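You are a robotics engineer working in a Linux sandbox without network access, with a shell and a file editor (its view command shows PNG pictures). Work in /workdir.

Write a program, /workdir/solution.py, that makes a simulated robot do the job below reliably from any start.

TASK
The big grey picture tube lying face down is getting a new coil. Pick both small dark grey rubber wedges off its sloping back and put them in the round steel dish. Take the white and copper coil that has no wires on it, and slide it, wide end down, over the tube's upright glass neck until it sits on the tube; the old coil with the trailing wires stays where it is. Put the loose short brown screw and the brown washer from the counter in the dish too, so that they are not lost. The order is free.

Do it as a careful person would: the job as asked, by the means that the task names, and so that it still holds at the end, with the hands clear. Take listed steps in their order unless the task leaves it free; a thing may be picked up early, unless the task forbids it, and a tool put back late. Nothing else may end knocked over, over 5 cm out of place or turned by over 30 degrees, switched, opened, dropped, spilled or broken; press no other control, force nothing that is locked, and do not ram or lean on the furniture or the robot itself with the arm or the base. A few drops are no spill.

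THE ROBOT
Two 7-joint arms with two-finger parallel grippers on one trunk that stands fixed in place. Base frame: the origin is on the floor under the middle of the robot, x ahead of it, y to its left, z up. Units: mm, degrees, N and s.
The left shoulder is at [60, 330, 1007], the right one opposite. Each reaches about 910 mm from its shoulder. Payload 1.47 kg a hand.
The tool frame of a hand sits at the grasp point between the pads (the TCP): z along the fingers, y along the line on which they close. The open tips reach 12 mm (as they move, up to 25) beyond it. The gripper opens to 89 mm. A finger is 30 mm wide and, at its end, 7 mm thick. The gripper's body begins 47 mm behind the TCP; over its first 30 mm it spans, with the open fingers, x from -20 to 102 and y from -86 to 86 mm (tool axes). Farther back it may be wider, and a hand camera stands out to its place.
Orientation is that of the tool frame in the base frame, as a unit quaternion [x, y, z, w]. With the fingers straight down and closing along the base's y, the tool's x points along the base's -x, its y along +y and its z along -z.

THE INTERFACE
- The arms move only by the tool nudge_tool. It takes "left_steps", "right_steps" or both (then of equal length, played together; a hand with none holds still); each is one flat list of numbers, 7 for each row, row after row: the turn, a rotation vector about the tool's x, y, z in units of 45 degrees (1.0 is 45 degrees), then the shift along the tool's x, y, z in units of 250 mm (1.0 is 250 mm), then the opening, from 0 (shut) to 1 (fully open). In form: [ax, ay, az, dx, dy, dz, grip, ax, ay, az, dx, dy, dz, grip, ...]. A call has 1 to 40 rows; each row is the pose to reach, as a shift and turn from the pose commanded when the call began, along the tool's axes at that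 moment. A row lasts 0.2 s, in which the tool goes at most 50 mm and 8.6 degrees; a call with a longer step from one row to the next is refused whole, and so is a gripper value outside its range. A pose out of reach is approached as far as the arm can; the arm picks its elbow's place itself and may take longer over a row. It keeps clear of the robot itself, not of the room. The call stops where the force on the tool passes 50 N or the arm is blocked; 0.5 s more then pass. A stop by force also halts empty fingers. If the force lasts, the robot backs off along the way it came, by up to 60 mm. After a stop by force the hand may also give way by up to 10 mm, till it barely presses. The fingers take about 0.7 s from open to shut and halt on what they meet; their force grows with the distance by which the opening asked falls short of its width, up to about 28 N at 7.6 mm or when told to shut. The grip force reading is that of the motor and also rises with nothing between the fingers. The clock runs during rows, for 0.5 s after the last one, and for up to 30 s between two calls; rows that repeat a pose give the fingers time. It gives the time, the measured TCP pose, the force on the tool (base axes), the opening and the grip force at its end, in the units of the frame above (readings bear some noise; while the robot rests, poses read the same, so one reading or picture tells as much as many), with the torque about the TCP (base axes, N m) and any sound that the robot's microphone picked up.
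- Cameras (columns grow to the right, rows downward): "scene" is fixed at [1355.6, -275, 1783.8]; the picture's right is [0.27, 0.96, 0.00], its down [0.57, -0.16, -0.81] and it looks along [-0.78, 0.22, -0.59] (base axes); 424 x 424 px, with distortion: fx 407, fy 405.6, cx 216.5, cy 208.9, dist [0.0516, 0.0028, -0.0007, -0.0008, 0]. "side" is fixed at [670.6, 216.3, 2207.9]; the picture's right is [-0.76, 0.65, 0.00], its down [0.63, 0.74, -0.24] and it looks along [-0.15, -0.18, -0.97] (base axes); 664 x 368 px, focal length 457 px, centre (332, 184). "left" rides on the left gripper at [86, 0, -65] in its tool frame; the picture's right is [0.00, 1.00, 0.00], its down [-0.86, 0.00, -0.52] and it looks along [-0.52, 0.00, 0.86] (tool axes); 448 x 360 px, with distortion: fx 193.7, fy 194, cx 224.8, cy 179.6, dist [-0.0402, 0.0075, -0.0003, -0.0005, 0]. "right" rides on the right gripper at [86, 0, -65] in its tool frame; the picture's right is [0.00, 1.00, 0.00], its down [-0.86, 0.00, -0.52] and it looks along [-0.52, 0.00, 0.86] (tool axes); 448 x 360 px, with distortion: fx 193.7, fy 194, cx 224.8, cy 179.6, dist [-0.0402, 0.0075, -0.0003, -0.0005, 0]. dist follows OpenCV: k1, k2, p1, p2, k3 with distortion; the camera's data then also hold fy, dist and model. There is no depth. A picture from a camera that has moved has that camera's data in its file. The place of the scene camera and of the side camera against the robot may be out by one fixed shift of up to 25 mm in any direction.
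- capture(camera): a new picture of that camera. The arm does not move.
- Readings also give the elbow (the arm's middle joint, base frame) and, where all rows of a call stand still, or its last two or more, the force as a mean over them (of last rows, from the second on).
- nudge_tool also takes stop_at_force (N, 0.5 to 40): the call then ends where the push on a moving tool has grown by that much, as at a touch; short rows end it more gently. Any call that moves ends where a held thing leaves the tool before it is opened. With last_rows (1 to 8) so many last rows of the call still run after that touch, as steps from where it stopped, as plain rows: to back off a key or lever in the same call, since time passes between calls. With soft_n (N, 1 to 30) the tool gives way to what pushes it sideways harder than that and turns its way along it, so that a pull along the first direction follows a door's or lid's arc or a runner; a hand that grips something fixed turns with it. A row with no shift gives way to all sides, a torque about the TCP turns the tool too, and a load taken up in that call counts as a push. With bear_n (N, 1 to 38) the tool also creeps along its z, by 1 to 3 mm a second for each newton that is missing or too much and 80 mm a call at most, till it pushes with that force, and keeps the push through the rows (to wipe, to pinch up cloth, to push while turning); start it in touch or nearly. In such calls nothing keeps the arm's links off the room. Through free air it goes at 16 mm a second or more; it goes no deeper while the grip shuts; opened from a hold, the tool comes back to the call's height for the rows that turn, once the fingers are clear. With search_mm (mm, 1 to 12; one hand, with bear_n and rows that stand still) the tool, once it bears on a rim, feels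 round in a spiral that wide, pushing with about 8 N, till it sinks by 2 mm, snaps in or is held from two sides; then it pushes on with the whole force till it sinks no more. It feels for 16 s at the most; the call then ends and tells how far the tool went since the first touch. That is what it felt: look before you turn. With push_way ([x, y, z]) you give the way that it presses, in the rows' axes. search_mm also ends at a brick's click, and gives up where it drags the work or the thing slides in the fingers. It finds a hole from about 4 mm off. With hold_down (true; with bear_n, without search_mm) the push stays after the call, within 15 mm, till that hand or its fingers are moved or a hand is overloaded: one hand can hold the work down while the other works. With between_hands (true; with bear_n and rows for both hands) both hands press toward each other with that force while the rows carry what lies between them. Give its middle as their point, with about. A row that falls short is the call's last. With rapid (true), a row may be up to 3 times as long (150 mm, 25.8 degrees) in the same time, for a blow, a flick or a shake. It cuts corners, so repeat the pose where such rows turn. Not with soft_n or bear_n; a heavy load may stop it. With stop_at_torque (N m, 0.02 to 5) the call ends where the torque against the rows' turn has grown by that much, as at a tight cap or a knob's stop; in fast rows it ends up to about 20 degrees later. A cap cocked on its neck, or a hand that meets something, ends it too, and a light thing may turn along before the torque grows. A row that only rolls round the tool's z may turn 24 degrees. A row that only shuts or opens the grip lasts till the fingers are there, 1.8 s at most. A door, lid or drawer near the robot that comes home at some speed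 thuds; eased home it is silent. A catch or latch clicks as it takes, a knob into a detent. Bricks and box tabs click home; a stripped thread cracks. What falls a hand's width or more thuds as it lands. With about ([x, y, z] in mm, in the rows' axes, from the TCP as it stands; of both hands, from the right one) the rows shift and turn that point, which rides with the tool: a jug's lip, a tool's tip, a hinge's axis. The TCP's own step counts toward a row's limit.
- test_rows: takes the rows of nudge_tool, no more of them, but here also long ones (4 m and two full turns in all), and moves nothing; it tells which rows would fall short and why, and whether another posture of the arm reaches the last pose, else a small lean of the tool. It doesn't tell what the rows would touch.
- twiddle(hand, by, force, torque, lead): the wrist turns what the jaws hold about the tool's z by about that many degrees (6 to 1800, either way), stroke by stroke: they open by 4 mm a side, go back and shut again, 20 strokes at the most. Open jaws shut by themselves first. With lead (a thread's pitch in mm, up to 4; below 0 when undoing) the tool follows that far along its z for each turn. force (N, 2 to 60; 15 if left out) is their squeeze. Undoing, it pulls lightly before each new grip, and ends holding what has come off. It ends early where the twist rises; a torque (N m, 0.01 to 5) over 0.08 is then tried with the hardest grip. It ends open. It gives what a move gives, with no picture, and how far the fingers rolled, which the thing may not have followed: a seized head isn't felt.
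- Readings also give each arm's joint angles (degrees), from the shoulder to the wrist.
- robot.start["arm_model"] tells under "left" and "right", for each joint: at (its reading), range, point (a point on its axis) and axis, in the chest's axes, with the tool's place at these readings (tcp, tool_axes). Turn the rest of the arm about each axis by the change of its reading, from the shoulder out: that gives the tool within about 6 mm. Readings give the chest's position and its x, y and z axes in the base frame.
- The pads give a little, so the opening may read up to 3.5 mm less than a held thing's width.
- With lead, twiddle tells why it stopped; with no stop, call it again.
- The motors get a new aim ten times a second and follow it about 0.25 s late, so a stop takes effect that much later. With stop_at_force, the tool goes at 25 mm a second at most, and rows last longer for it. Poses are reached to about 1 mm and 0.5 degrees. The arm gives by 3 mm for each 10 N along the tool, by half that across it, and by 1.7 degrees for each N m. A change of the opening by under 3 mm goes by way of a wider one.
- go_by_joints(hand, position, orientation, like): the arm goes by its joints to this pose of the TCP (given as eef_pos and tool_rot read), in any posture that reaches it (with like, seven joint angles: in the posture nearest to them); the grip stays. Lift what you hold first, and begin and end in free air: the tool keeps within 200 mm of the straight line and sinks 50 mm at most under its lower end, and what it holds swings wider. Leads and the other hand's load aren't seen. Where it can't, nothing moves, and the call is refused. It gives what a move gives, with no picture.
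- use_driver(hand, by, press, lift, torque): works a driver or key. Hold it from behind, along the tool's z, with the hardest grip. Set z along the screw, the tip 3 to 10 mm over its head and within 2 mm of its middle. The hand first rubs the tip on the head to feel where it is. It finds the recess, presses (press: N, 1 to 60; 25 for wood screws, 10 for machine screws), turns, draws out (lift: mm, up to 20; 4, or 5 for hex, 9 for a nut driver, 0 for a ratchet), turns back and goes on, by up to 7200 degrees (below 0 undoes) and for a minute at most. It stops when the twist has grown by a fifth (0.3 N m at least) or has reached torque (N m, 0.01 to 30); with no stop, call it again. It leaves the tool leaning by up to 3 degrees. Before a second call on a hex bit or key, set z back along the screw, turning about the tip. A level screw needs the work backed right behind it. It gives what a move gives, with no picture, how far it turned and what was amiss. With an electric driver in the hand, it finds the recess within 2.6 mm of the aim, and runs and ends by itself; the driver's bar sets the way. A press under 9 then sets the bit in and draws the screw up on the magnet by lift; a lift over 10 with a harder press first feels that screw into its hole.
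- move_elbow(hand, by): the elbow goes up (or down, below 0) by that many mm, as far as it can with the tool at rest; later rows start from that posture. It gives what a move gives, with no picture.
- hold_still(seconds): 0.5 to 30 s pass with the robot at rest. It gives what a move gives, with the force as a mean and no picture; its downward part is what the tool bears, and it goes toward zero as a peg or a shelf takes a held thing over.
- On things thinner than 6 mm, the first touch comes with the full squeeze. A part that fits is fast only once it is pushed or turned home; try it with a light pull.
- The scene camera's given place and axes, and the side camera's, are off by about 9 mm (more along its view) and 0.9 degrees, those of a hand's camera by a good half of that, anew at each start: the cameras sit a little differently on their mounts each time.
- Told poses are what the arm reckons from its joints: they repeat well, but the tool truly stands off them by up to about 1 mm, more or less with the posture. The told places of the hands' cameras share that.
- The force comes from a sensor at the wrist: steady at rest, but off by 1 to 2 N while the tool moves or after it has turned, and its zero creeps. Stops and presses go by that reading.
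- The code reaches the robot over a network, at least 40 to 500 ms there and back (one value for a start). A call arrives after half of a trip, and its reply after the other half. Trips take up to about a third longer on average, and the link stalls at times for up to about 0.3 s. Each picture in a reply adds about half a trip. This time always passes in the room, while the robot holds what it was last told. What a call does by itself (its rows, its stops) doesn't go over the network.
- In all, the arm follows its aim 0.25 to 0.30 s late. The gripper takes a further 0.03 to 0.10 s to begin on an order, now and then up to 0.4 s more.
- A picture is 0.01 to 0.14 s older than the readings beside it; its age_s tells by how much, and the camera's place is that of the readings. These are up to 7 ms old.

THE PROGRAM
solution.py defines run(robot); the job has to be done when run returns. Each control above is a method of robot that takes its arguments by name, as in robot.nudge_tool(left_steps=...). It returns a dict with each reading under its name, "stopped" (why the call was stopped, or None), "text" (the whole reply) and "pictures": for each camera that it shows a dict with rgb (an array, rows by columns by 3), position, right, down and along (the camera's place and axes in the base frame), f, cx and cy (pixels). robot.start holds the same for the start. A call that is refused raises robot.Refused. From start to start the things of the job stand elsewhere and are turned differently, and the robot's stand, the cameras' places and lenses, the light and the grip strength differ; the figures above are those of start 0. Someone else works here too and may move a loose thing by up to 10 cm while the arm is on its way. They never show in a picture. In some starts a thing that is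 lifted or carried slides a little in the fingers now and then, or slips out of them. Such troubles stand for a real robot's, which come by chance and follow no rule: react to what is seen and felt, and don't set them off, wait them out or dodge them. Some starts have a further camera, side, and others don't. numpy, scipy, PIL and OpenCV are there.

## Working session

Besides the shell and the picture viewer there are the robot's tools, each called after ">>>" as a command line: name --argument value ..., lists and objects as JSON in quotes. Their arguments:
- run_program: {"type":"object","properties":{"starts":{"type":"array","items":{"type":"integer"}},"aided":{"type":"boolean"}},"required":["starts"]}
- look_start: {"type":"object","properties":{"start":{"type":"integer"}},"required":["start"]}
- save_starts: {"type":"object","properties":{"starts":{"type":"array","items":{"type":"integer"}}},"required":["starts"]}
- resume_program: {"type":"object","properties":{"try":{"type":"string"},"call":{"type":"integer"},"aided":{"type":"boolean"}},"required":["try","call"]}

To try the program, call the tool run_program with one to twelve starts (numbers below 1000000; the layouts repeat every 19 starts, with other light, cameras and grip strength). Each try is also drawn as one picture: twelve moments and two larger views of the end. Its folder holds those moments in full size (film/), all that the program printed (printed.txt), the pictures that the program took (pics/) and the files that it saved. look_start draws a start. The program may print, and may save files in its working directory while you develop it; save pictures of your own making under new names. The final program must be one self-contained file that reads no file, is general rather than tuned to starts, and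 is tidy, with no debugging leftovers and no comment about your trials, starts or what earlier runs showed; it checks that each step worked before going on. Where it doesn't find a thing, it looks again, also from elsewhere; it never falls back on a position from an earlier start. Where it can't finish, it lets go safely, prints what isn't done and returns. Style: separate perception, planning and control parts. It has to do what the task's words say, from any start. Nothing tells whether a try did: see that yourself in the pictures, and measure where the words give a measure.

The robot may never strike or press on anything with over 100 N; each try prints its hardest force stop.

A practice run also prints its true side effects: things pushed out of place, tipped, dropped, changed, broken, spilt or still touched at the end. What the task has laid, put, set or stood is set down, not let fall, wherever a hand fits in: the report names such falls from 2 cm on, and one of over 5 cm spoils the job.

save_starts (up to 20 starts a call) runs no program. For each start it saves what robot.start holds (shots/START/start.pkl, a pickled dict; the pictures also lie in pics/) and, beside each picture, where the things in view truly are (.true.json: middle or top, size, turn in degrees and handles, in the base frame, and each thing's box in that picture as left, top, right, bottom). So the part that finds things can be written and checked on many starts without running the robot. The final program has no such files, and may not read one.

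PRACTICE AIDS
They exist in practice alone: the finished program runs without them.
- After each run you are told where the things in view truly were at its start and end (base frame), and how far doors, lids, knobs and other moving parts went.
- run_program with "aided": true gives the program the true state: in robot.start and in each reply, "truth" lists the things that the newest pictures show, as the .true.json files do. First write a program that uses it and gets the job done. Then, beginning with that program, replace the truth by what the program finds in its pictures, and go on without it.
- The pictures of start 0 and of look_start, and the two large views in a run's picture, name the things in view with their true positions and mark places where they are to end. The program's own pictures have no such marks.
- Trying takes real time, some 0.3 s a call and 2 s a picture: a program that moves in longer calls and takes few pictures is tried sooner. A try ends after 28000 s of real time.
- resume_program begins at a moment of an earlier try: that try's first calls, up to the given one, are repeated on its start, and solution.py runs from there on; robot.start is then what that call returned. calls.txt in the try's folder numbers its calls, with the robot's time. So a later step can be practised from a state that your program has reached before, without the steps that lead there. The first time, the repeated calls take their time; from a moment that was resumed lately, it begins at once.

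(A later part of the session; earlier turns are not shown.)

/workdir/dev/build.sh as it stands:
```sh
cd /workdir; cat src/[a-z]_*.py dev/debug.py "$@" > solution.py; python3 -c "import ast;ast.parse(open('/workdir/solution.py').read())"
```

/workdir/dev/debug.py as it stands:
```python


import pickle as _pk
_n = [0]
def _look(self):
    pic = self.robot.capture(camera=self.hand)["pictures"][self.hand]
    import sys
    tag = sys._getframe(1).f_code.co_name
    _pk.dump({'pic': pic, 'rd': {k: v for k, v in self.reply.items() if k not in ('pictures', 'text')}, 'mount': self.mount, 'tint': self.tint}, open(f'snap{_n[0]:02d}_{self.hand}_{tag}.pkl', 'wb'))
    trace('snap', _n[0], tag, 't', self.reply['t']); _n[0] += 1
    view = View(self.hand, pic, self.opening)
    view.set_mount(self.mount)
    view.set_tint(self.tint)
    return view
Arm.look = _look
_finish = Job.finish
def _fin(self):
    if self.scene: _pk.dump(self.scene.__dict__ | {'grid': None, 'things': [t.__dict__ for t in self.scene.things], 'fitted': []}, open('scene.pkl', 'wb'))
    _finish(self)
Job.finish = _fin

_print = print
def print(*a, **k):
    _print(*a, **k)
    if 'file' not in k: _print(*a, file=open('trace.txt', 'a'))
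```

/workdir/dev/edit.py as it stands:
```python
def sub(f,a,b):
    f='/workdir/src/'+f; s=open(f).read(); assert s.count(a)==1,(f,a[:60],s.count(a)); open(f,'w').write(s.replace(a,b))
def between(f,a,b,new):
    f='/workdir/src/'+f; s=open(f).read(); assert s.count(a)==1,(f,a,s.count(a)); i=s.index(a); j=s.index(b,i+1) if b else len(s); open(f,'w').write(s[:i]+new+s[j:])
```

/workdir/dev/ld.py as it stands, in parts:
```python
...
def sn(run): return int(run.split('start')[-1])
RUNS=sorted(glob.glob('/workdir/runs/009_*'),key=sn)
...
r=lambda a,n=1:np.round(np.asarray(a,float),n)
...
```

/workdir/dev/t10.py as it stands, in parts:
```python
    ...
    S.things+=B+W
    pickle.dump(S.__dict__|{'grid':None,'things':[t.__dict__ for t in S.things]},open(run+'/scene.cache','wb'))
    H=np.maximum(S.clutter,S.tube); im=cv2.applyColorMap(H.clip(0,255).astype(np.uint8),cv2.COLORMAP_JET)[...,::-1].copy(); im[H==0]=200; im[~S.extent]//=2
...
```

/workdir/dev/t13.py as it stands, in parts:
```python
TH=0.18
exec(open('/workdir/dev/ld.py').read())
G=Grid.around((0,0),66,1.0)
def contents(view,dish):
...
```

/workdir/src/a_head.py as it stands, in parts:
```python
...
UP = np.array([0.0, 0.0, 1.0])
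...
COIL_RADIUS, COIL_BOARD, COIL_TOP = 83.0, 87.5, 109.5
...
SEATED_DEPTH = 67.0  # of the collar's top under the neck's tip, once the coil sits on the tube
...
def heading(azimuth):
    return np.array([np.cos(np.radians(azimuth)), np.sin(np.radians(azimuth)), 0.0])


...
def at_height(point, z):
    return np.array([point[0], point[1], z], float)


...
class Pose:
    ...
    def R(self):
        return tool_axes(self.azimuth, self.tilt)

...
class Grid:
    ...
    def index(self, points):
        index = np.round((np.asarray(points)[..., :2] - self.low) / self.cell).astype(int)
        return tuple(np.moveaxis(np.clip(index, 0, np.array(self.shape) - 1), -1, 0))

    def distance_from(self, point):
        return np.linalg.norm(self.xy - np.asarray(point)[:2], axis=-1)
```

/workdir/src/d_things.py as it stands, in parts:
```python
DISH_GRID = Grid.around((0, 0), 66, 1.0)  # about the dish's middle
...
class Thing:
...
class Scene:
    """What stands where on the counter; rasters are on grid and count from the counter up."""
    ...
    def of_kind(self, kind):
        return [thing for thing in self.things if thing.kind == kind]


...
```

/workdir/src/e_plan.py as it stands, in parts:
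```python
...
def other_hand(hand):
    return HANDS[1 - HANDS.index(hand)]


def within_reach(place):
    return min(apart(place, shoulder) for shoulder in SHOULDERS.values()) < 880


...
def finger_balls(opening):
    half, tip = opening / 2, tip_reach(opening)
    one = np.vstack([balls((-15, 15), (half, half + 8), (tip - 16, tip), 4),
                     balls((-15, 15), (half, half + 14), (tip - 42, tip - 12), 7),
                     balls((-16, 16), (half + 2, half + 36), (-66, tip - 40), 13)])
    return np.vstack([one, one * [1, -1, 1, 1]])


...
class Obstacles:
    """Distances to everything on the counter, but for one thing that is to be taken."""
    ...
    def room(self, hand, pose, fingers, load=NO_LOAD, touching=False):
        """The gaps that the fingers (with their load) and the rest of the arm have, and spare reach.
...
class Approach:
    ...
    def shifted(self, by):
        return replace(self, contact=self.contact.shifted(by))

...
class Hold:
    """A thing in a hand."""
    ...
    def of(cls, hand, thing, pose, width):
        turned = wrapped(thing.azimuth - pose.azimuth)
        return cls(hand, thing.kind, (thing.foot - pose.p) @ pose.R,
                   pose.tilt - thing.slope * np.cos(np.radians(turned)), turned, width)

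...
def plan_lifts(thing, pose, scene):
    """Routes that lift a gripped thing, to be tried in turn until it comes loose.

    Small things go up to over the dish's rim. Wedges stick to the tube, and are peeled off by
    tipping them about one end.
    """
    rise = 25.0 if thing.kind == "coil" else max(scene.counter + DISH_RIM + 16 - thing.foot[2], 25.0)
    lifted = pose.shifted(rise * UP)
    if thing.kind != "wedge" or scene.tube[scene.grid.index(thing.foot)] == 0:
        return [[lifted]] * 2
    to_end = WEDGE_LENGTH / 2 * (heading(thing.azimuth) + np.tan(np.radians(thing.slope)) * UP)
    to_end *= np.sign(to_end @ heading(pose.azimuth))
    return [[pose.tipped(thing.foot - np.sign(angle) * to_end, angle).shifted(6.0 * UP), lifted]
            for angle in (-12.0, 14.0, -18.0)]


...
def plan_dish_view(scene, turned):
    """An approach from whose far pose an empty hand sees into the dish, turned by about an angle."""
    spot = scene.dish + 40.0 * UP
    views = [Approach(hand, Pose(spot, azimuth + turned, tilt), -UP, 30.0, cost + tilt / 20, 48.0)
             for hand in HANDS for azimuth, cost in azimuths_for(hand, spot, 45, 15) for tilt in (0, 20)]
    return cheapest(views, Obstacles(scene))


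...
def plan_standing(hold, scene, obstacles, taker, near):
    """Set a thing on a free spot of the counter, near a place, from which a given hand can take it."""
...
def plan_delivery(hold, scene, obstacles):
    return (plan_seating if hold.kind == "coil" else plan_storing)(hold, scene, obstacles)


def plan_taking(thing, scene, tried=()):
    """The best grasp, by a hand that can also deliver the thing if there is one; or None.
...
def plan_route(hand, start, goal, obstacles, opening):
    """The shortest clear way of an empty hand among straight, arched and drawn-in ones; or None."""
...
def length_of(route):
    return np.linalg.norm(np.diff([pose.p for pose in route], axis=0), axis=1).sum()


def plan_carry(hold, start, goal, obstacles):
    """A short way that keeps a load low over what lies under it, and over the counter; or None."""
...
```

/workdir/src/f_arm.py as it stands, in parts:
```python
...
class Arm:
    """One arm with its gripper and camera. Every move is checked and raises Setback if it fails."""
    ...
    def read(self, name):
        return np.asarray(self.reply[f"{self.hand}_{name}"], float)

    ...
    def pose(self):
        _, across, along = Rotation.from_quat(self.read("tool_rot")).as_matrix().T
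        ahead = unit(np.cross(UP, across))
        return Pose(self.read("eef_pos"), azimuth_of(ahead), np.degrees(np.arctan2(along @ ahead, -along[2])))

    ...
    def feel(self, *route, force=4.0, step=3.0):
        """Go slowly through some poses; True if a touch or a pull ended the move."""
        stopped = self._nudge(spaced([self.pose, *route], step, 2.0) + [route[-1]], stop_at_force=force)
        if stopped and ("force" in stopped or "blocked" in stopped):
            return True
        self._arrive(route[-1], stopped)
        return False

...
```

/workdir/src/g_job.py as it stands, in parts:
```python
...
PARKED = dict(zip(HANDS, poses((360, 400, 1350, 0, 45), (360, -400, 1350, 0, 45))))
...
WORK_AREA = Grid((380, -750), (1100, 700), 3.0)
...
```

```bash
cd /workdir && cat > dev/t12.py <<'EOF'
exec(open('/workdir/dev/ld.py').read())
import time
trace=lambda *a:None
def d(a): return None if a is None else f"{a.hand[0]} {r(a.contact.p,0)} az{a.contact.azimuth:.0f} t{a.contact.tilt:.0f} c{a.cost:.1f}"
def rt(h,a,b,O,op):
    R_=plan_route(h,a,b,O,op); return 'NO ROUTE' if R_ is None else len(R_)
def cr(hold,a,b,O):
    t0=time.time();R_=plan_carry(hold,a,b,O)
    if R_ is None: return 'NO CARRY'
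    return f"carry len {length_of([a]+R_):.0f} straight {np.linalg.norm(a.p-b.p):.0f} top {max(p.p[2] for p in R_):.0f} inl {min(O.inland[O.grid.index(p.p)] for p in R_):.0f} {time.time()-t0:.1f}s"
for run in RUNS:
    D=pickle.load(open(run+'/scene.cache','rb')); D['grid']=WORK_AREA; D['things']=[Thing(**t) for t in D['things'] if within_reach(t['foot']) and t['foot'][0]<920]
    S=Scene(**D); print('== ',sn(run),'dish',r(S.dish[:2],0),'view',[d(plan_dish_view(S,a)) for a in (0,50,-50)]); t0=time.time()
    for t in S.of_kind('wedge')[:2]+S.of_kind('coil')+S.of_kind('brass'):
      for k in range(2):
        g=plan_taking(t,S); 
        if g is None: print('  NONE',t); break
        O=Obstacles(S,t); hold=Hold.of(g.hand,t,g.contact,{'coil':56,'wedge':19,'brass':26}[t.kind])
        p=plan_delivery(hold,S,O); q=p or plan_standing(hold,S,O,other_hand(g.hand),g.contact.p)
        L=plan_lifts(t,g.contact,S); up=L[0][-1]
        peel=[r(O.room(g.hand,l[0],finger_balls(19),touching=True),0) for l in L] if len(L)==3 else ''
        print(' ',t.kind,d(g),'->' if p else 'RELAY',d(q),rt(g.hand,PARKED[g.hand],g.far,Obstacles(S),g.opening),q and cr(hold,up,q.near,O),peel)
        S.things=[x for x in S.things if x is not t]
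        if p or not q:
            if p and t.kind!='coil':
                c=p.contact.p+p.contact.R@hold.foot-S.dish
                S.contents[t.kind]=S.contents.get(t.kind,False)|(DISH_GRID.distance_from(c)<(18 if t.kind=='wedge' else 13))
            elif p: S.fitted=[Thing('coil',S.neck-(SEATED_DEPTH+COIL_TOP)*UP)]
            break
        t=Thing(t.kind,at_height(q.contact.p+q.contact.R@hold.foot,S.counter),q.contact.azimuth+hold.turned); S.things.append(t)
    print('  t %.1f'%(time.time()-t0))
EOF
python3 dev/t12.py
```

```text
==  1 dish [521. -94.] view ['r [521. -94. 942.] az27 t0 c0.0', 'r [521. -94. 942.] az77 t0 c0.0', 'r [521. -94. 942.] az-23 t0 c0.0']
  wedge l [ 507.  334. 1069.] az-18 t36 c0.2 -> l [542. -89. 945.] az-41 t20 c-1.0 1 carry len 476 straight 436 top 1111 inl 126 0.3s [array([ 28.,  22., 253.]), array([ 27.,  60., 367.]), array([ 26.,  10., 224.])]
  wedge r [ 571.  203. 1069.] az69 t36 c0.2 -> r [ 492. -110.  945.] az27 t20 c-1.0 1 carry len 376 straight 339 top 1111 inl 107 0.3s [array([26., 22.,  7.]), array([ 28.,  60., 110.]), array([ 25.,  10., -21.])]
  coil l [ 780.  -86. 1012.] az-18 t60 c0.1 -> l [ 603.  303. 1365.] az-3 t60 c0.0 1 carry len 607 straight 538 top 1365 inl 222 0.4s 
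  brass r [ 566. -416.  930.] az-130 t30 c3.0 -> r [521. -74. 944.] az90 t42 c0.5 1 carry len 364 straight 345 top 1014 inl 138 0.4s 
  brass r [ 487. -394.  929.] az-98 t20 c2.0 -> r [ 536. -114.  944.] az54 t20 c1.1 1 carry len 301 straight 284 top 1013 inl 102 0.3s 
  t 3.7
==  2 dish [505.  -2.] view ['l [505.  -2. 942.] az-37 t0 c0.0', 'l [505.  -2. 942.] az13 t0 c0.0', 'l [505.  -2. 942.] az-87 t0 c0.0']
  wedge l [ 561.  381. 1069.] az-21 t36 c0.3 -> l [525.   2. 944.] az-35 t20 c-1.0 1 carry len 426 straight 394 top 1110 inl 114 0.3s [array([ 25.,  22., 204.]), array([ 26.,  60., 310.]), array([ 31.,   9., 177.])]
  wedge l [ 624.  248. 1069.] az72 t36 c0.9 -> l [476.  15. 944.] az-37 t20 c-1.0 1 carry len 320 straight 294 top 1107 inl 66 0.2s [array([27., 25., 78.]), array([ 29.,  61., 101.]), array([27., 10., 71.])]
  coil l [ 718. -128. 1011.] az-35 t60 c0.0 -> l [ 655.  349. 1364.] az2 t60 c0.0 1 carry len 665 straight 582 top 1365 inl 249 0.4s 
  brass r [ 578. -213.  925.] az13 t0 c0.0 -> r [492. -25. 940.] az35 t0 c0.5 1 carry len 221 straight 207 top 1009 inl 81 0.2s 
  brass r [ 675. -338.  925.] az-1 t0 c0.2 -> r [518.  20. 940.] az37 t0 c1.0 1 carry len 405 straight 391 top 1009 inl 108 0.3s 
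  t 4.0
==  3 dish [ 586. -297.] view ['r [ 586. -297.  939.] az4 t0 c0.0', 'r [ 586. -297.  939.] az54 t0 c0.0', 'r [ 586. -297.  939.] az-46 t0 c0.0']
  wedge r [ 671.  101. 1066.] az69 t36 c0.4 -> r [ 604. -298.  942.] az3 t20 c-1.0 1 carry len 455 straight 417 top 1108 inl 150 0.3s [array([28., 23., -9.]), array([27., 60., 83.]), array([ 25.,   9., -35.])]
  wedge l [ 608.  231. 1066.] az-18 t36 c0.1 -> l [ 563. -307.  942.] az-52 t40 c0.0 1 carry len 586 straight 550 top 1108 inl 108 0.4s [array([ 27.,  23., 173.]), array([ 28.,  60., 292.]), array([ 27.,  10., 142.])]
  coil r [ 886. -213. 1008.] az8 t60 c0.0 RELAY r [ 725. -169. 1008.] az14 t60 c4.5 1 carry len 167 straight 167 top 1033 inl 270 0.1s 
  coil l [ 725. -165. 1008.] az-25 t60 c0.1 -> l [ 704.  201. 1362.] az-11 t60 c0.0 1 carry len 552 straight 492 top 1362 inl 249 0.3s 
  brass r [ 702. -310.  924.] az2 t6 c0.5 -> r [ 566. -284.  939.] az5 t6 c0.5 1 carry len 155 straight 139 top 1008 inl 111 0.1s 
  brass r [ 573. -477.  922.] az-16 t0 c0.0 -> r [ 586. -271.  938.] az-24 t0 c0.8 1 carry len 219 straight 206 top 1007 inl 120 0.2s 
  t 3.6
==  5 dish [499. -80.] view ['l [499. -80. 940.] az-43 t0 c0.0', 'l [499. -80. 940.] az7 t0 c0.0', 'l [499. -80. 940.] az-93 t0 c0.0']
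  wedge l [ 559.  332. 1067.] az-18 t36 c0.2 -> l [519. -75. 943.] az-41 t20 c-1.0 1 carry len 455 straight 422 top 1109 inl 105 0.3s [array([ 26.,  23., 215.]), array([ 28.,  60., 329.]), array([ 25.,  10., 186.])]
  wedge r [ 623.  201. 1067.] az72 t36 c0.5 -> r [470. -97. 943.] az30 t20 c-1.0 1 carry len 384 straight 350 top 1109 inl 57 0.3s [array([ 27.,  24., -28.]), array([26., 60., 69.]), array([ 33.,   8., -55.])]
  coil l [ 792.  -46. 1009.] az-15 t60 c0.1 -> l [ 654.  301. 1362.] az-3 t60 c0.0 1 carry len 562 straight 496 top 1362 inl 240 0.4s 
  brass r [ 544. -291.  923.] az5 t0 c0.0 -> r [486. -57. 938.] az63 t0 c0.5 1 carry len 255 straight 240 top 1007 inl 72 0.2s 
  brass r [633.  25. 927.] az92 t20 c2.1 -> r [ 514. -100.  942.] az57 t20 c1.2 1 carry len 210 straight 173 top 1015 inl 102 0.1s 
  t 3.2
==  7 dish [ 627. -191.] view ['r [ 627. -191.  940.] az14 t0 c0.0', 'r [ 627. -191.  940.] az64 t0 c0.0', 'r [ 627. -191.  940.] az-36 t0 c0.0']
  wedge l [ 608.  232. 1067.] az-21 t36 c0.1 -> l [ 599. -173.  943.] az-43 t20 c-0.9 1 carry len 450 straight 417 top 1109 inl 138 0.3s [array([ 27.,  22., 173.]), array([ 29.,  60., 291.]), array([ 27.,  10., 143.])]
  wedge r [ 671.  100. 1067.] az69 t36 c0.4 -> r [ 645. -192.  943.] az13 t20 c-1.0 1 carry len 345 straight 310 top 1109 inl 183 0.2s [array([28., 25., -8.]), array([27., 60., 84.]), array([ 27.,  12., -34.])]
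  coil r [ 869. -164. 1010.] az12 t60 c0.0 RELAY r [ 791. -149. 1010.] az14 t60 c6.2 1 carry len 80 straight 80 top 1035 inl 330 0.1s 
  coil l [ 791. -145. 1010.] az-21 t60 c0.9 -> l [ 703.  201. 1363.] az-11 t60 c0.0 1 carry len 552 straight 485 top 1363 inl 246 0.4s 
  brass r [ 605. -411.  924.] az-8 t0 c0.0 -> r [ 627. -217.  939.] az41 t0 c0.1 1 carry len 213 straight 195 top 1008 inl 144 0.2s 
  brass r [ 542. -479.  924.] az-2 t0 c0.0 -> r [ 604. -204.  939.] az13 t0 c1.0 1 carry len 298 straight 282 top 1008 inl 81 0.2s 
  t 3.7
==  8 dish [ 548. -214.] view ['r [ 548. -214.  940.] az13 t0 c0.0', 'r [ 548. -214.  940.] az63 t0 c0.0', 'r [ 548. -214.  940.] az-37 t0 c0.0']
  wedge r [ 670.  146. 1066.] az69 t44 c0.7 -> r [ 563. -216.  942.] az13 t28 c-1.0 1 carry len 426 straight 391 top 1105 inl 108 0.3s [array([29., 43., -2.]), array([34., 52., 84.]), array([ 33.,  29., -27.])]
  wedge l [ 607.  281. 1066.] az-18 t36 c0.1 -> l [ 531. -230.  942.] az-50 t20 c-1.0 1 carry len 559 straight 527 top 1108 inl 75 0.4s [array([ 29.,  25., 180.]), array([ 29.,  60., 297.]), array([ 25.,  12., 150.])]
  coil l [ 744. -217. 1008.] az-39 t65 c0.7 -> l [ 702.  251. 1361.] az-7 t65 c0.0 1 carry len 651 straight 573 top 1362 inl 246 0.4s 
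  brass r [ 713. -329.  924.] az0 t6 c0.5 -> r [ 538. -192.  939.] az-14 t6 c0.0 1 carry len 238 straight 222 top 1008 inl 84 0.2s 
  brass r [ 543. -362.  923.] az-4 t0 c0.0 -> r [ 522. -214.  938.] az14 t0 c1.1 1 carry len 162 straight 150 top 1007 inl 66 0.1s 
  t 3.2
==  11 dish [610. -61.] view ['r [610. -61. 941.] az26 t0 c0.1', 'r [610. -61. 941.] az76 t0 c0.1', 'r [610. -61. 941.] az-24 t0 c0.1']
  wedge l [ 605.  331. 1067.] az-18 t36 c0.2 -> l [629. -57. 943.] az-34 t20 c-1.0 1 carry len 437 straight 402 top 1109 inl 159 0.3s [array([ 28.,  25., 180.]), array([ 30.,  59., 293.]), array([ 28.,  12., 151.])]
  wedge r [ 669.  193. 1066.] az72 t52 c1.1 -> r [589. -52. 944.] az58 t36 c-0.8 1 carry len 303 straight 276 top 1106 inl 141 0.2s [array([32., 62., -1.]), array([35., 40., 72.]), array([ 36.,  47., -24.])]
  coil r [ 862.  -71. 1010.] az18 t60 c0.0 RELAY r [ 794.  -95. 1010.] az18 t60 c4.4 1 carry len 72 straight 72 top 1035 inl 345 0.1s 
  coil l [ 795.  -90. 1010.] az-30 t60 c0.0 -> l [ 702.  300. 1362.] az-3 t60 c0.0 1 carry len 590 straight 518 top 1363 inl 255 0.4s 
  brass r [ 611. -179.  924.] az45 t0 c0.0 -> r [587. -74. 939.] az56 t0 c-0.7 1 carry len 122 straight 107 top 1008 inl 138 0.1s 
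  brass r [ 541. -355.  924.] az-3 t0 c0.0 -> r [610. -87. 939.] az54 t0 c0.7 1 carry len 293 straight 276 top 1008 inl 93 0.2s 
  t 3.4
==  12 dish [ 635. -117.] view ['r [ 635. -117.  940.] az20 t0 c0.1', 'r [ 635. -117.  940.] az70 t0 c0.1', 'r [ 635. -117.  940.] az-30 t0 c0.1']
  wedge l [ 608.  282. 1067.] az-18 t36 c0.1 -> l [ 654. -113.  943.] az-37 t20 c-1.0 1 carry len 453 straight 410 top 1113 inl 153 0.3s [array([ 27.,  25., 179.]), array([ 29.,  60., 295.]), array([ 27.,  12., 149.])]
  wedge r [ 672.  147. 1067.] az72 t44 c0.8 -> r [ 615. -104.  943.] az53 t28 c-0.8 1 carry len 308 straight 276 top 1106 inl 162 0.2s [array([31., 42., -6.]), array([30., 52., 77.]), array([ 28.,  29., -30.])]
  coil r [ 885.  -99. 1010.] az16 t60 c0.0 RELAY r [ 803.  -98. 1010.] az17 t60 c5.3 1 carry len 82 straight 82 top 1035 inl 351 0.1s 
  coil l [ 803.  -94. 1010.] az-18 t60 c0.1 -> l [ 704.  251. 1362.] az-7 t60 c0.0 1 carry len 552 straight 486 top 1362 inl 249 0.4s 
  brass r [ 584. -353.  924.] az-3 t0 c0.0 -> r [ 612. -130.  939.] az50 t0 c-0.1 1 carry len 243 straight 225 top 1008 inl 135 0.2s 
  brass r [ 721. -307.  925.] az2 t6 c0.5 -> r [ 637. -142.  940.] az18 t6 c0.6 1 carry len 200 straight 186 top 1009 inl 187 0.1s 
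  t 3.6
==  14 dish [ 484. -154.] view ['r [ 484. -154.  942.] az23 t0 c0.0', 'r [ 484. -154.  942.] az73 t0 c0.0', 'r [ 484. -154.  942.] az-27 t0 c0.0']
  wedge r [ 620.  151. 1070.] az69 t36 c0.3 -> r [ 503. -157.  945.] az21 t20 c-1.0 1 carry len 381 straight 344 top 1111 inl 102 0.2s [array([27., 23.,  4.]), array([ 26.,  60., 102.]), array([ 27.,   8., -23.])]
  wedge l [ 557.  280. 1069.] az-15 t36 c0.1 -> l [ 466. -171.  945.] az-51 t20 c-1.0 1 carry len 503 straight 470 top 1111 inl 66 0.3s [array([ 28.,  23., 218.]), array([ 28.,  60., 340.]), array([ 26.,  10., 188.])]
  coil l [ 757. -153. 1012.] az-23 t60 c0.1 -> l [ 653.  250. 1364.] az-8 t60 c0.0 1 carry len 603 straight 529 top 1365 inl 246 0.4s 
  brass r [ 495. -476.  928.] az-19 t12 c1.5 -> r [ 488. -131.  943.] az-35 t12 c0.1 1 carry len 358 straight 346 top 1005 inl 87 0.3s 
  brass r [ 613. -352.  926.] az-2 t0 c0.0 -> r [ 462. -141.  941.] az-5 t0 c0.6 1 carry len 275 straight 259 top 1010 inl 60 0.2s 
  t 3.2
==  17 dish [518. -64.] view ['l [518. -64. 940.] az-41 t0 c0.0', 'l [518. -64. 940.] az9 t0 c0.0', 'l [518. -64. 940.] az-91 t0 c0.0']
  wedge l [ 557.  330. 1067.] az-18 t36 c0.2 -> l [538. -60. 943.] az-39 t20 c-1.0 1 carry len 437 straight 403 top 1109 inl 129 0.3s [array([ 27.,  22., 216.]), array([ 28.,  60., 330.]), array([ 27.,  10., 186.])]
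  wedge r [ 621.  198. 1067.] az72 t36 c0.4 -> r [489. -81. 943.] az30 t20 c-1.0 1 carry len 358 straight 325 top 1109 inl 78 0.2s [array([ 28.,  23., -25.]), array([28., 60., 72.]), array([ 28.,  11., -51.])]
  coil r [ 843. -134. 1010.] az14 t60 c0.0 RELAY r [ 701.  -98. 1010.] az20 t60 c4.1 1 carry len 147 straight 147 top 1035 inl 291 0.1s 
  coil l [ 702.  -93. 1010.] az-33 t60 c0.0 -> l [ 653.  299. 1362.] az-3 t60 c0.0 1 carry len 581 straight 513 top 1363 inl 246 0.4s 
  brass r [ 461. -204.  923.] az17 t0 c0.0 -> r [505. -42. 939.] az63 t0 c0.1 1 carry len 183 straight 169 top 1008 inl 51 0.1s 
  brass r [ 689. -359.  923.] az-3 t0 c0.1 -> r [531. -42. 939.] az31 t0 c1.0 1 carry len 368 straight 354 top 1008 inl 123 0.3s 
  t 3.8
```

```bash
cd /workdir && cat > dev/x4.py <<'EOF'


def run(robot):
    hand = "right" if robot.start['right_grasp_force'] > 15 and 10 < robot.start['right_opening'] < 25 else "left"
    arm = Arm(robot, hand); arm.asked_opening = 0.0
    def show(tag):
        r = arm.reply; p = arm.pose
        print(tag, r['t'], r[hand + '_eef_pos'], round(p.azimuth, 1), round(p.tilt, 1), r[hand + '_force'], r[hand + '_moment'], r[hand + '_opening'], (r['stopped'] or '')[:70], r.get('sound', ''))
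    show('start')
    p = arm.pose; a = heading(p.azimuth)
    for k in range(12):
        s = np.cross(a, UP)
        row, kw = [*(s @ p.R * 2.5 / 45), 0, 0, 0, 0], {'about': ((-a * 6 - 30 * UP) @ p.R).tolist()}
        arm.reply = robot.nudge_tool(**{hand + '_steps': [float(x) for x in row] * 2}, **kw)
        show(k)
        if k > 2 and np.linalg.norm(arm.read("moment")) < 0.12: break
    print(arm.feel(arm.pose.shifted(25 * UP), force=25.0)); show('up')
EOF
sh dev/build.sh dev/x4.py; cat runs/021_start24/printed.txt
```

```text
start 112.5 [619.8, 201.5, 1071.8] 69.2 35.9 [-3.1, -0.9, -0.1] [-0.03, 0.08, -0.05] 18.7  
0 113.6 [620.1, 202.5, 1072.4] 69.2 33.8 [-3.6, -0.3, -0.5] [0.08, 0.08, -0.04] 18.7  
1 114.6 [620.8, 203.2, 1073.0] 69.4 31.5 [-4.0, -0.2, -1.1] [0.17, 0.03, -0.03] 18.7  
2 115.9 [621.4, 202.0, 1074.9] 69.5 29.5 [-0.2, 0.2, -0.1] [-0.01, -0.01, -0.02] 18.7  
3 117.0 [621.0, 200.3, 1073.7] 69.3 29.0 [-0.4, -0.8, 0.5] [0.06, -0.03, -0.01] 18.7  
```

>>> resume_program --try "011_start24" --call 51

```text
start 24: the program ran to its end; ended at 120 s after 5 calls; force stops 0; side effects: wedge is still touched; picture: runs/024_start24/film.png
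truly, at the start (base frame, mm): rubber wedge middle [573.0, 327.0, 1050.0], turned 163.0 degrees; steel parts dish middle [497.0, -81.0, 921.0], turned 111.0 degrees; rubber wedge middle [626.0, 216.0, 1052.0], turned -112.0 degrees; spare yoke middle [798.0, -48.0, 955.0], turned -11.0 degrees; picture tube middle [687.0, 296.0, 1066.0], turned -90.0 degrees; tube screw middle [632.0, 21.0, 911.0], turned 141.0 degrees; tube washer middle [542.0, -295.0, 901.0], turned -17.0 degrees; lid middle [640.0, -505.0, 1110.0], turned -90.0 degrees; enamel mug middle [520.0, -505.0, 940.0], turned -180.0 degrees; kettle lid middle [528.0, -655.0, 1037.0], turned 180.0 degrees; water bottle middle [640.0, -505.0, 1006.0], turned -90.0 degrees
truly, at the end (base frame, mm): rubber wedge middle [518.0, -66.0, 921.0], turned 140.0 degrees; steel parts dish middle [497.0, -81.0, 921.0], turned 111.0 degrees; rubber wedge middle [628.0, 214.0, 1079.0], turned -111.0 degrees; spare yoke middle [798.0, -48.0, 955.0], turned -11.0 degrees; picture tube middle [687.0, 296.0, 1066.0], turned -90.0 degrees; tube screw middle [632.0, 21.0, 911.0], turned 141.0 degrees; tube washer middle [542.0, -295.0, 901.0], turned -17.0 degrees; degaussing lead middle [725.0, 333.0, 1006.0]
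start 112.5 [619.8, 201.5, 1071.8] 69.2 35.9 [-3.1, -0.9, -0.1] [-0.03, 0.08, -0.05] 18.7  
0 113.6 [619.1, 200.7, 1071.2] 69.2 38.3 [-2.5, 0.9, -0.1] [-0.14, 0.15, -0.04] 18.7  
1 114.6 [618.9, 199.4, 1070.9] 69.3 40.7 [-1.3, 2.7, 0.2] [-0.29, 0.11, -0.04] 18.7  
2 115.7 [620.8, 197.3, 1072.0] 69.3 43.4 [0.0, 0.2, -0.3] [0.0, -0.01, -0.02] 18.7  
3 116.8 [620.4, 195.5, 1072.4] 69.2 46.1 [-0.2, 0.1, 0.0] [0.0, -0.02, -0.04] 18.7  
False
up 119.4 [619.6, 196.1, 1097.1] 69.2 46.1 [-0.2, 0.1, -0.2] [0.0, -0.02, -0.04] 18.7
```

```bash
cd /workdir && python3 - <<'EOF'
exec(open('/workdir/dev/edit.py').read())
sub('e_plan.py','for angle in (-12.0, 14.0, -18.0)]','for angle in (12.0, -12.0, 20.0)]')
EOF
sh dev/build.sh
```

```text
(no output)
```

>>> run_program --starts '[25,26,28,29]'

```text
start 25: the program ran to its end; ended at 276 s after 135 calls; force stops 0; side effects: none; picture: runs/025_start25/film.png
truly, at the start (base frame, mm): rubber wedge middle [573.0, 277.0, 1050.0], turned 163.0 degrees; steel parts dish middle [497.0, -130.0, 921.0], turned 163.0 degrees; rubber wedge middle [626.0, 166.0, 1052.0], turned -112.0 degrees; spare yoke middle [758.0, -143.0, 955.0], turned -37.0 degrees; picture tube middle [687.0, 246.0, 1066.0], turned -90.0 degrees; tube screw middle [489.0, -443.0, 911.0], turned 63.0 degrees; tube washer middle [593.0, -316.0, 901.0], turned 92.0 degrees; lid middle [640.0, -555.0, 1110.0], turned -90.0 degrees; enamel mug middle [520.0, -555.0, 940.0], turned -180.0 degrees
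truly, at the end (base frame, mm): rubber wedge middle [523.0, -127.0, 921.0], turned 135.0 degrees; steel parts dish middle [497.0, -130.0, 921.0], turned 163.0 degrees; rubber wedge middle [476.0, -144.0, 920.0], turned -156.0 degrees; spare yoke middle [660.0, 250.0, 1110.0], turned -21.0 degrees; picture tube middle [687.0, 246.0, 1066.0], turned -90.0 degrees; tube screw middle [509.0, -151.0, 925.0], turned -154.0 degrees; tube washer middle [496.0, -106.0, 915.0], turned 149.0 degrees; lid middle [640.0, -555.0, 1110.0], turned -90.0 degrees
truly, parts that move: kitchen scale tare button slides from 0 (shut) to 2 (open) mm: -0 at the start, -0 to -0 on the way, -0 at the end
Done: the coil sits on the tube; the wedges, the screw and the washer are in the dish.

start 26: the program ran to its end; ended at 653 s after 344 calls; force stops 0; side effects: tube washer was let fall 5 cm into its place; picture: runs/025_start26/film.png
truly, at the start (base frame, mm): rubber wedge middle [623.0, 227.0, 1050.0], turned 163.0 degrees; steel parts dish middle [626.0, -190.0, 921.0], turned 79.0 degrees; rubber wedge middle [676.0, 116.0, 1052.0], turned -112.0 degrees; spare yoke middle [876.0, -162.0, 955.0], turned -145.0 degrees; picture tube middle [737.0, 196.0, 1066.0], turned -90.0 degrees; tube screw middle [540.0, -478.0, 911.0], turned -77.0 degrees; tube washer middle [605.0, -412.0, 901.0], turned 101.0 degrees; degaussing lead middle [775.0, 233.0, 1006.0]
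truly, at the end (base frame, mm): rubber wedge middle [597.0, -174.0, 921.0], turned 137.0 degrees; steel parts dish middle [626.0, -190.0, 921.0], turned 79.0 degrees; rubber wedge middle [651.0, -190.0, 920.0], turned -165.0 degrees; spare yoke middle [582.0, 511.0, 991.0], turned -127.0 degrees; picture tube middle [737.0, 196.0, 1066.0], turned -90.0 degrees; tube screw middle [614.0, -214.0, 925.0], turned -47.0 degrees; tube washer middle [634.0, -171.0, 915.0], turned 122.0 degrees
truly, parts that move: kitchen scale tare button slides from 0 (shut) to 2 (open) mm: -0 at the start, -0 to -0 on the way, -0 at the end
Setback: the tube's neck is not in sight.
Setback: the tube's neck is not in sight.
Setback: something is in the hand's way.
Setback: the coil slipped out of the fingers.
Setback: no coil is in sight.
Setback: no coil is in sight.
Setback: no coil is in sight.
Setback: the screw or washer slipped out of the fingers.
Setback: no coil is in sight.
Setback: no coil is in sight.
Setback: no coil is in sight.
Setback: no coil is in sight.
Not in place: 1 x coil.

start 28: the program ran to its end; ended at 282 s after 141 calls; force stops 0; side effects: none; picture: runs/025_start28/film.png
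truly, at the start (base frame, mm): rubber wedge middle [573.0, 327.0, 1050.0], turned 163.0 degrees; steel parts dish middle [502.0, -76.0, 921.0], turned 67.0 degrees; rubber wedge middle [626.0, 216.0, 1052.0], turned -112.0 degrees; spare yoke middle [820.0, -46.0, 955.0], turned 95.0 degrees; picture tube middle [687.0, 296.0, 1066.0], turned -90.0 degrees; tube screw middle [655.0, -226.0, 911.0], turned 157.0 degrees; tube washer middle [662.0, -357.0, 901.0], turned 148.0 degrees; lid middle [640.0, -505.0, 1110.0], turned -90.0 degrees; enamel mug middle [520.0, -505.0, 940.0], turned -180.0 degrees; kettle lid middle [528.0, -655.0, 1037.0], turned 180.0 degrees; water bottle middle [640.0, -505.0, 1006.0], turned -90.0 degrees
truly, at the end (base frame, mm): rubber wedge middle [529.0, -76.0, 921.0], turned 139.0 degrees; steel parts dish middle [502.0, -76.0, 921.0], turned 67.0 degrees; rubber wedge middle [482.0, -90.0, 920.0], turned -151.0 degrees; spare yoke middle [660.0, 300.0, 1110.0], turned 103.0 degrees; picture tube middle [687.0, 296.0, 1066.0], turned -90.0 degrees; tube screw middle [513.0, -98.0, 925.0], turned 158.0 degrees; tube washer middle [502.0, -53.0, 915.0], turned -178.0 degrees; lid middle [640.0, -505.0, 1110.0], turned -90.0 degrees; kettle lid middle [528.0, -655.0, 1037.0], turned 180.0 degrees
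Done: the coil sits on the tube; the wedges, the screw and the washer are in the dish.

start 29: the program ran to its end; ended at 314 s after 159 calls; force stops 0; side effects: none; picture: runs/025_start29/film.png
truly, at the start (base frame, mm): rubber wedge middle [573.0, 277.0, 1050.0], turned 163.0 degrees; steel parts dish middle [537.0, -135.0, 921.0], turned -86.0 degrees; rubber wedge middle [626.0, 166.0, 1052.0], turned -112.0 degrees; spare yoke middle [838.0, -119.0, 955.0], turned 62.0 degrees; picture tube middle [687.0, 246.0, 1066.0], turned -90.0 degrees; tube screw middle [654.0, -406.0, 911.0], turned -69.0 degrees; tube washer middle [605.0, -303.0, 901.0], turned 18.0 degrees; lid middle [640.0, -555.0, 1110.0], turned -90.0 degrees; enamel mug middle [520.0, -555.0, 940.0], turned -180.0 degrees
truly, at the end (base frame, mm): rubber wedge middle [513.0, -120.0, 921.0], turned 134.0 degrees; steel parts dish middle [537.0, -135.0, 921.0], turned -86.0 degrees; rubber wedge middle [566.0, -141.0, 920.0], turned -155.0 degrees; spare yoke middle [659.0, 250.0, 1110.0], turned 72.0 degrees; picture tube middle [687.0, 246.0, 1066.0], turned -90.0 degrees; tube screw middle [552.0, -114.0, 925.0], turned -38.0 degrees; tube washer middle [521.0, -160.0, 915.0], turned 35.0 degrees; lid middle [640.0, -555.0, 1110.0], turned -90.0 degrees
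truly, parts that move: kitchen scale tare button slides from 0 (shut) to 2 (open) mm: -0 at the start, -0 to -0 on the way, -0 at the end
Setback: the fingers did not close on the screw or washer.
Done: the coil sits on the tube; the wedges, the screw and the washer are in the dish.
```

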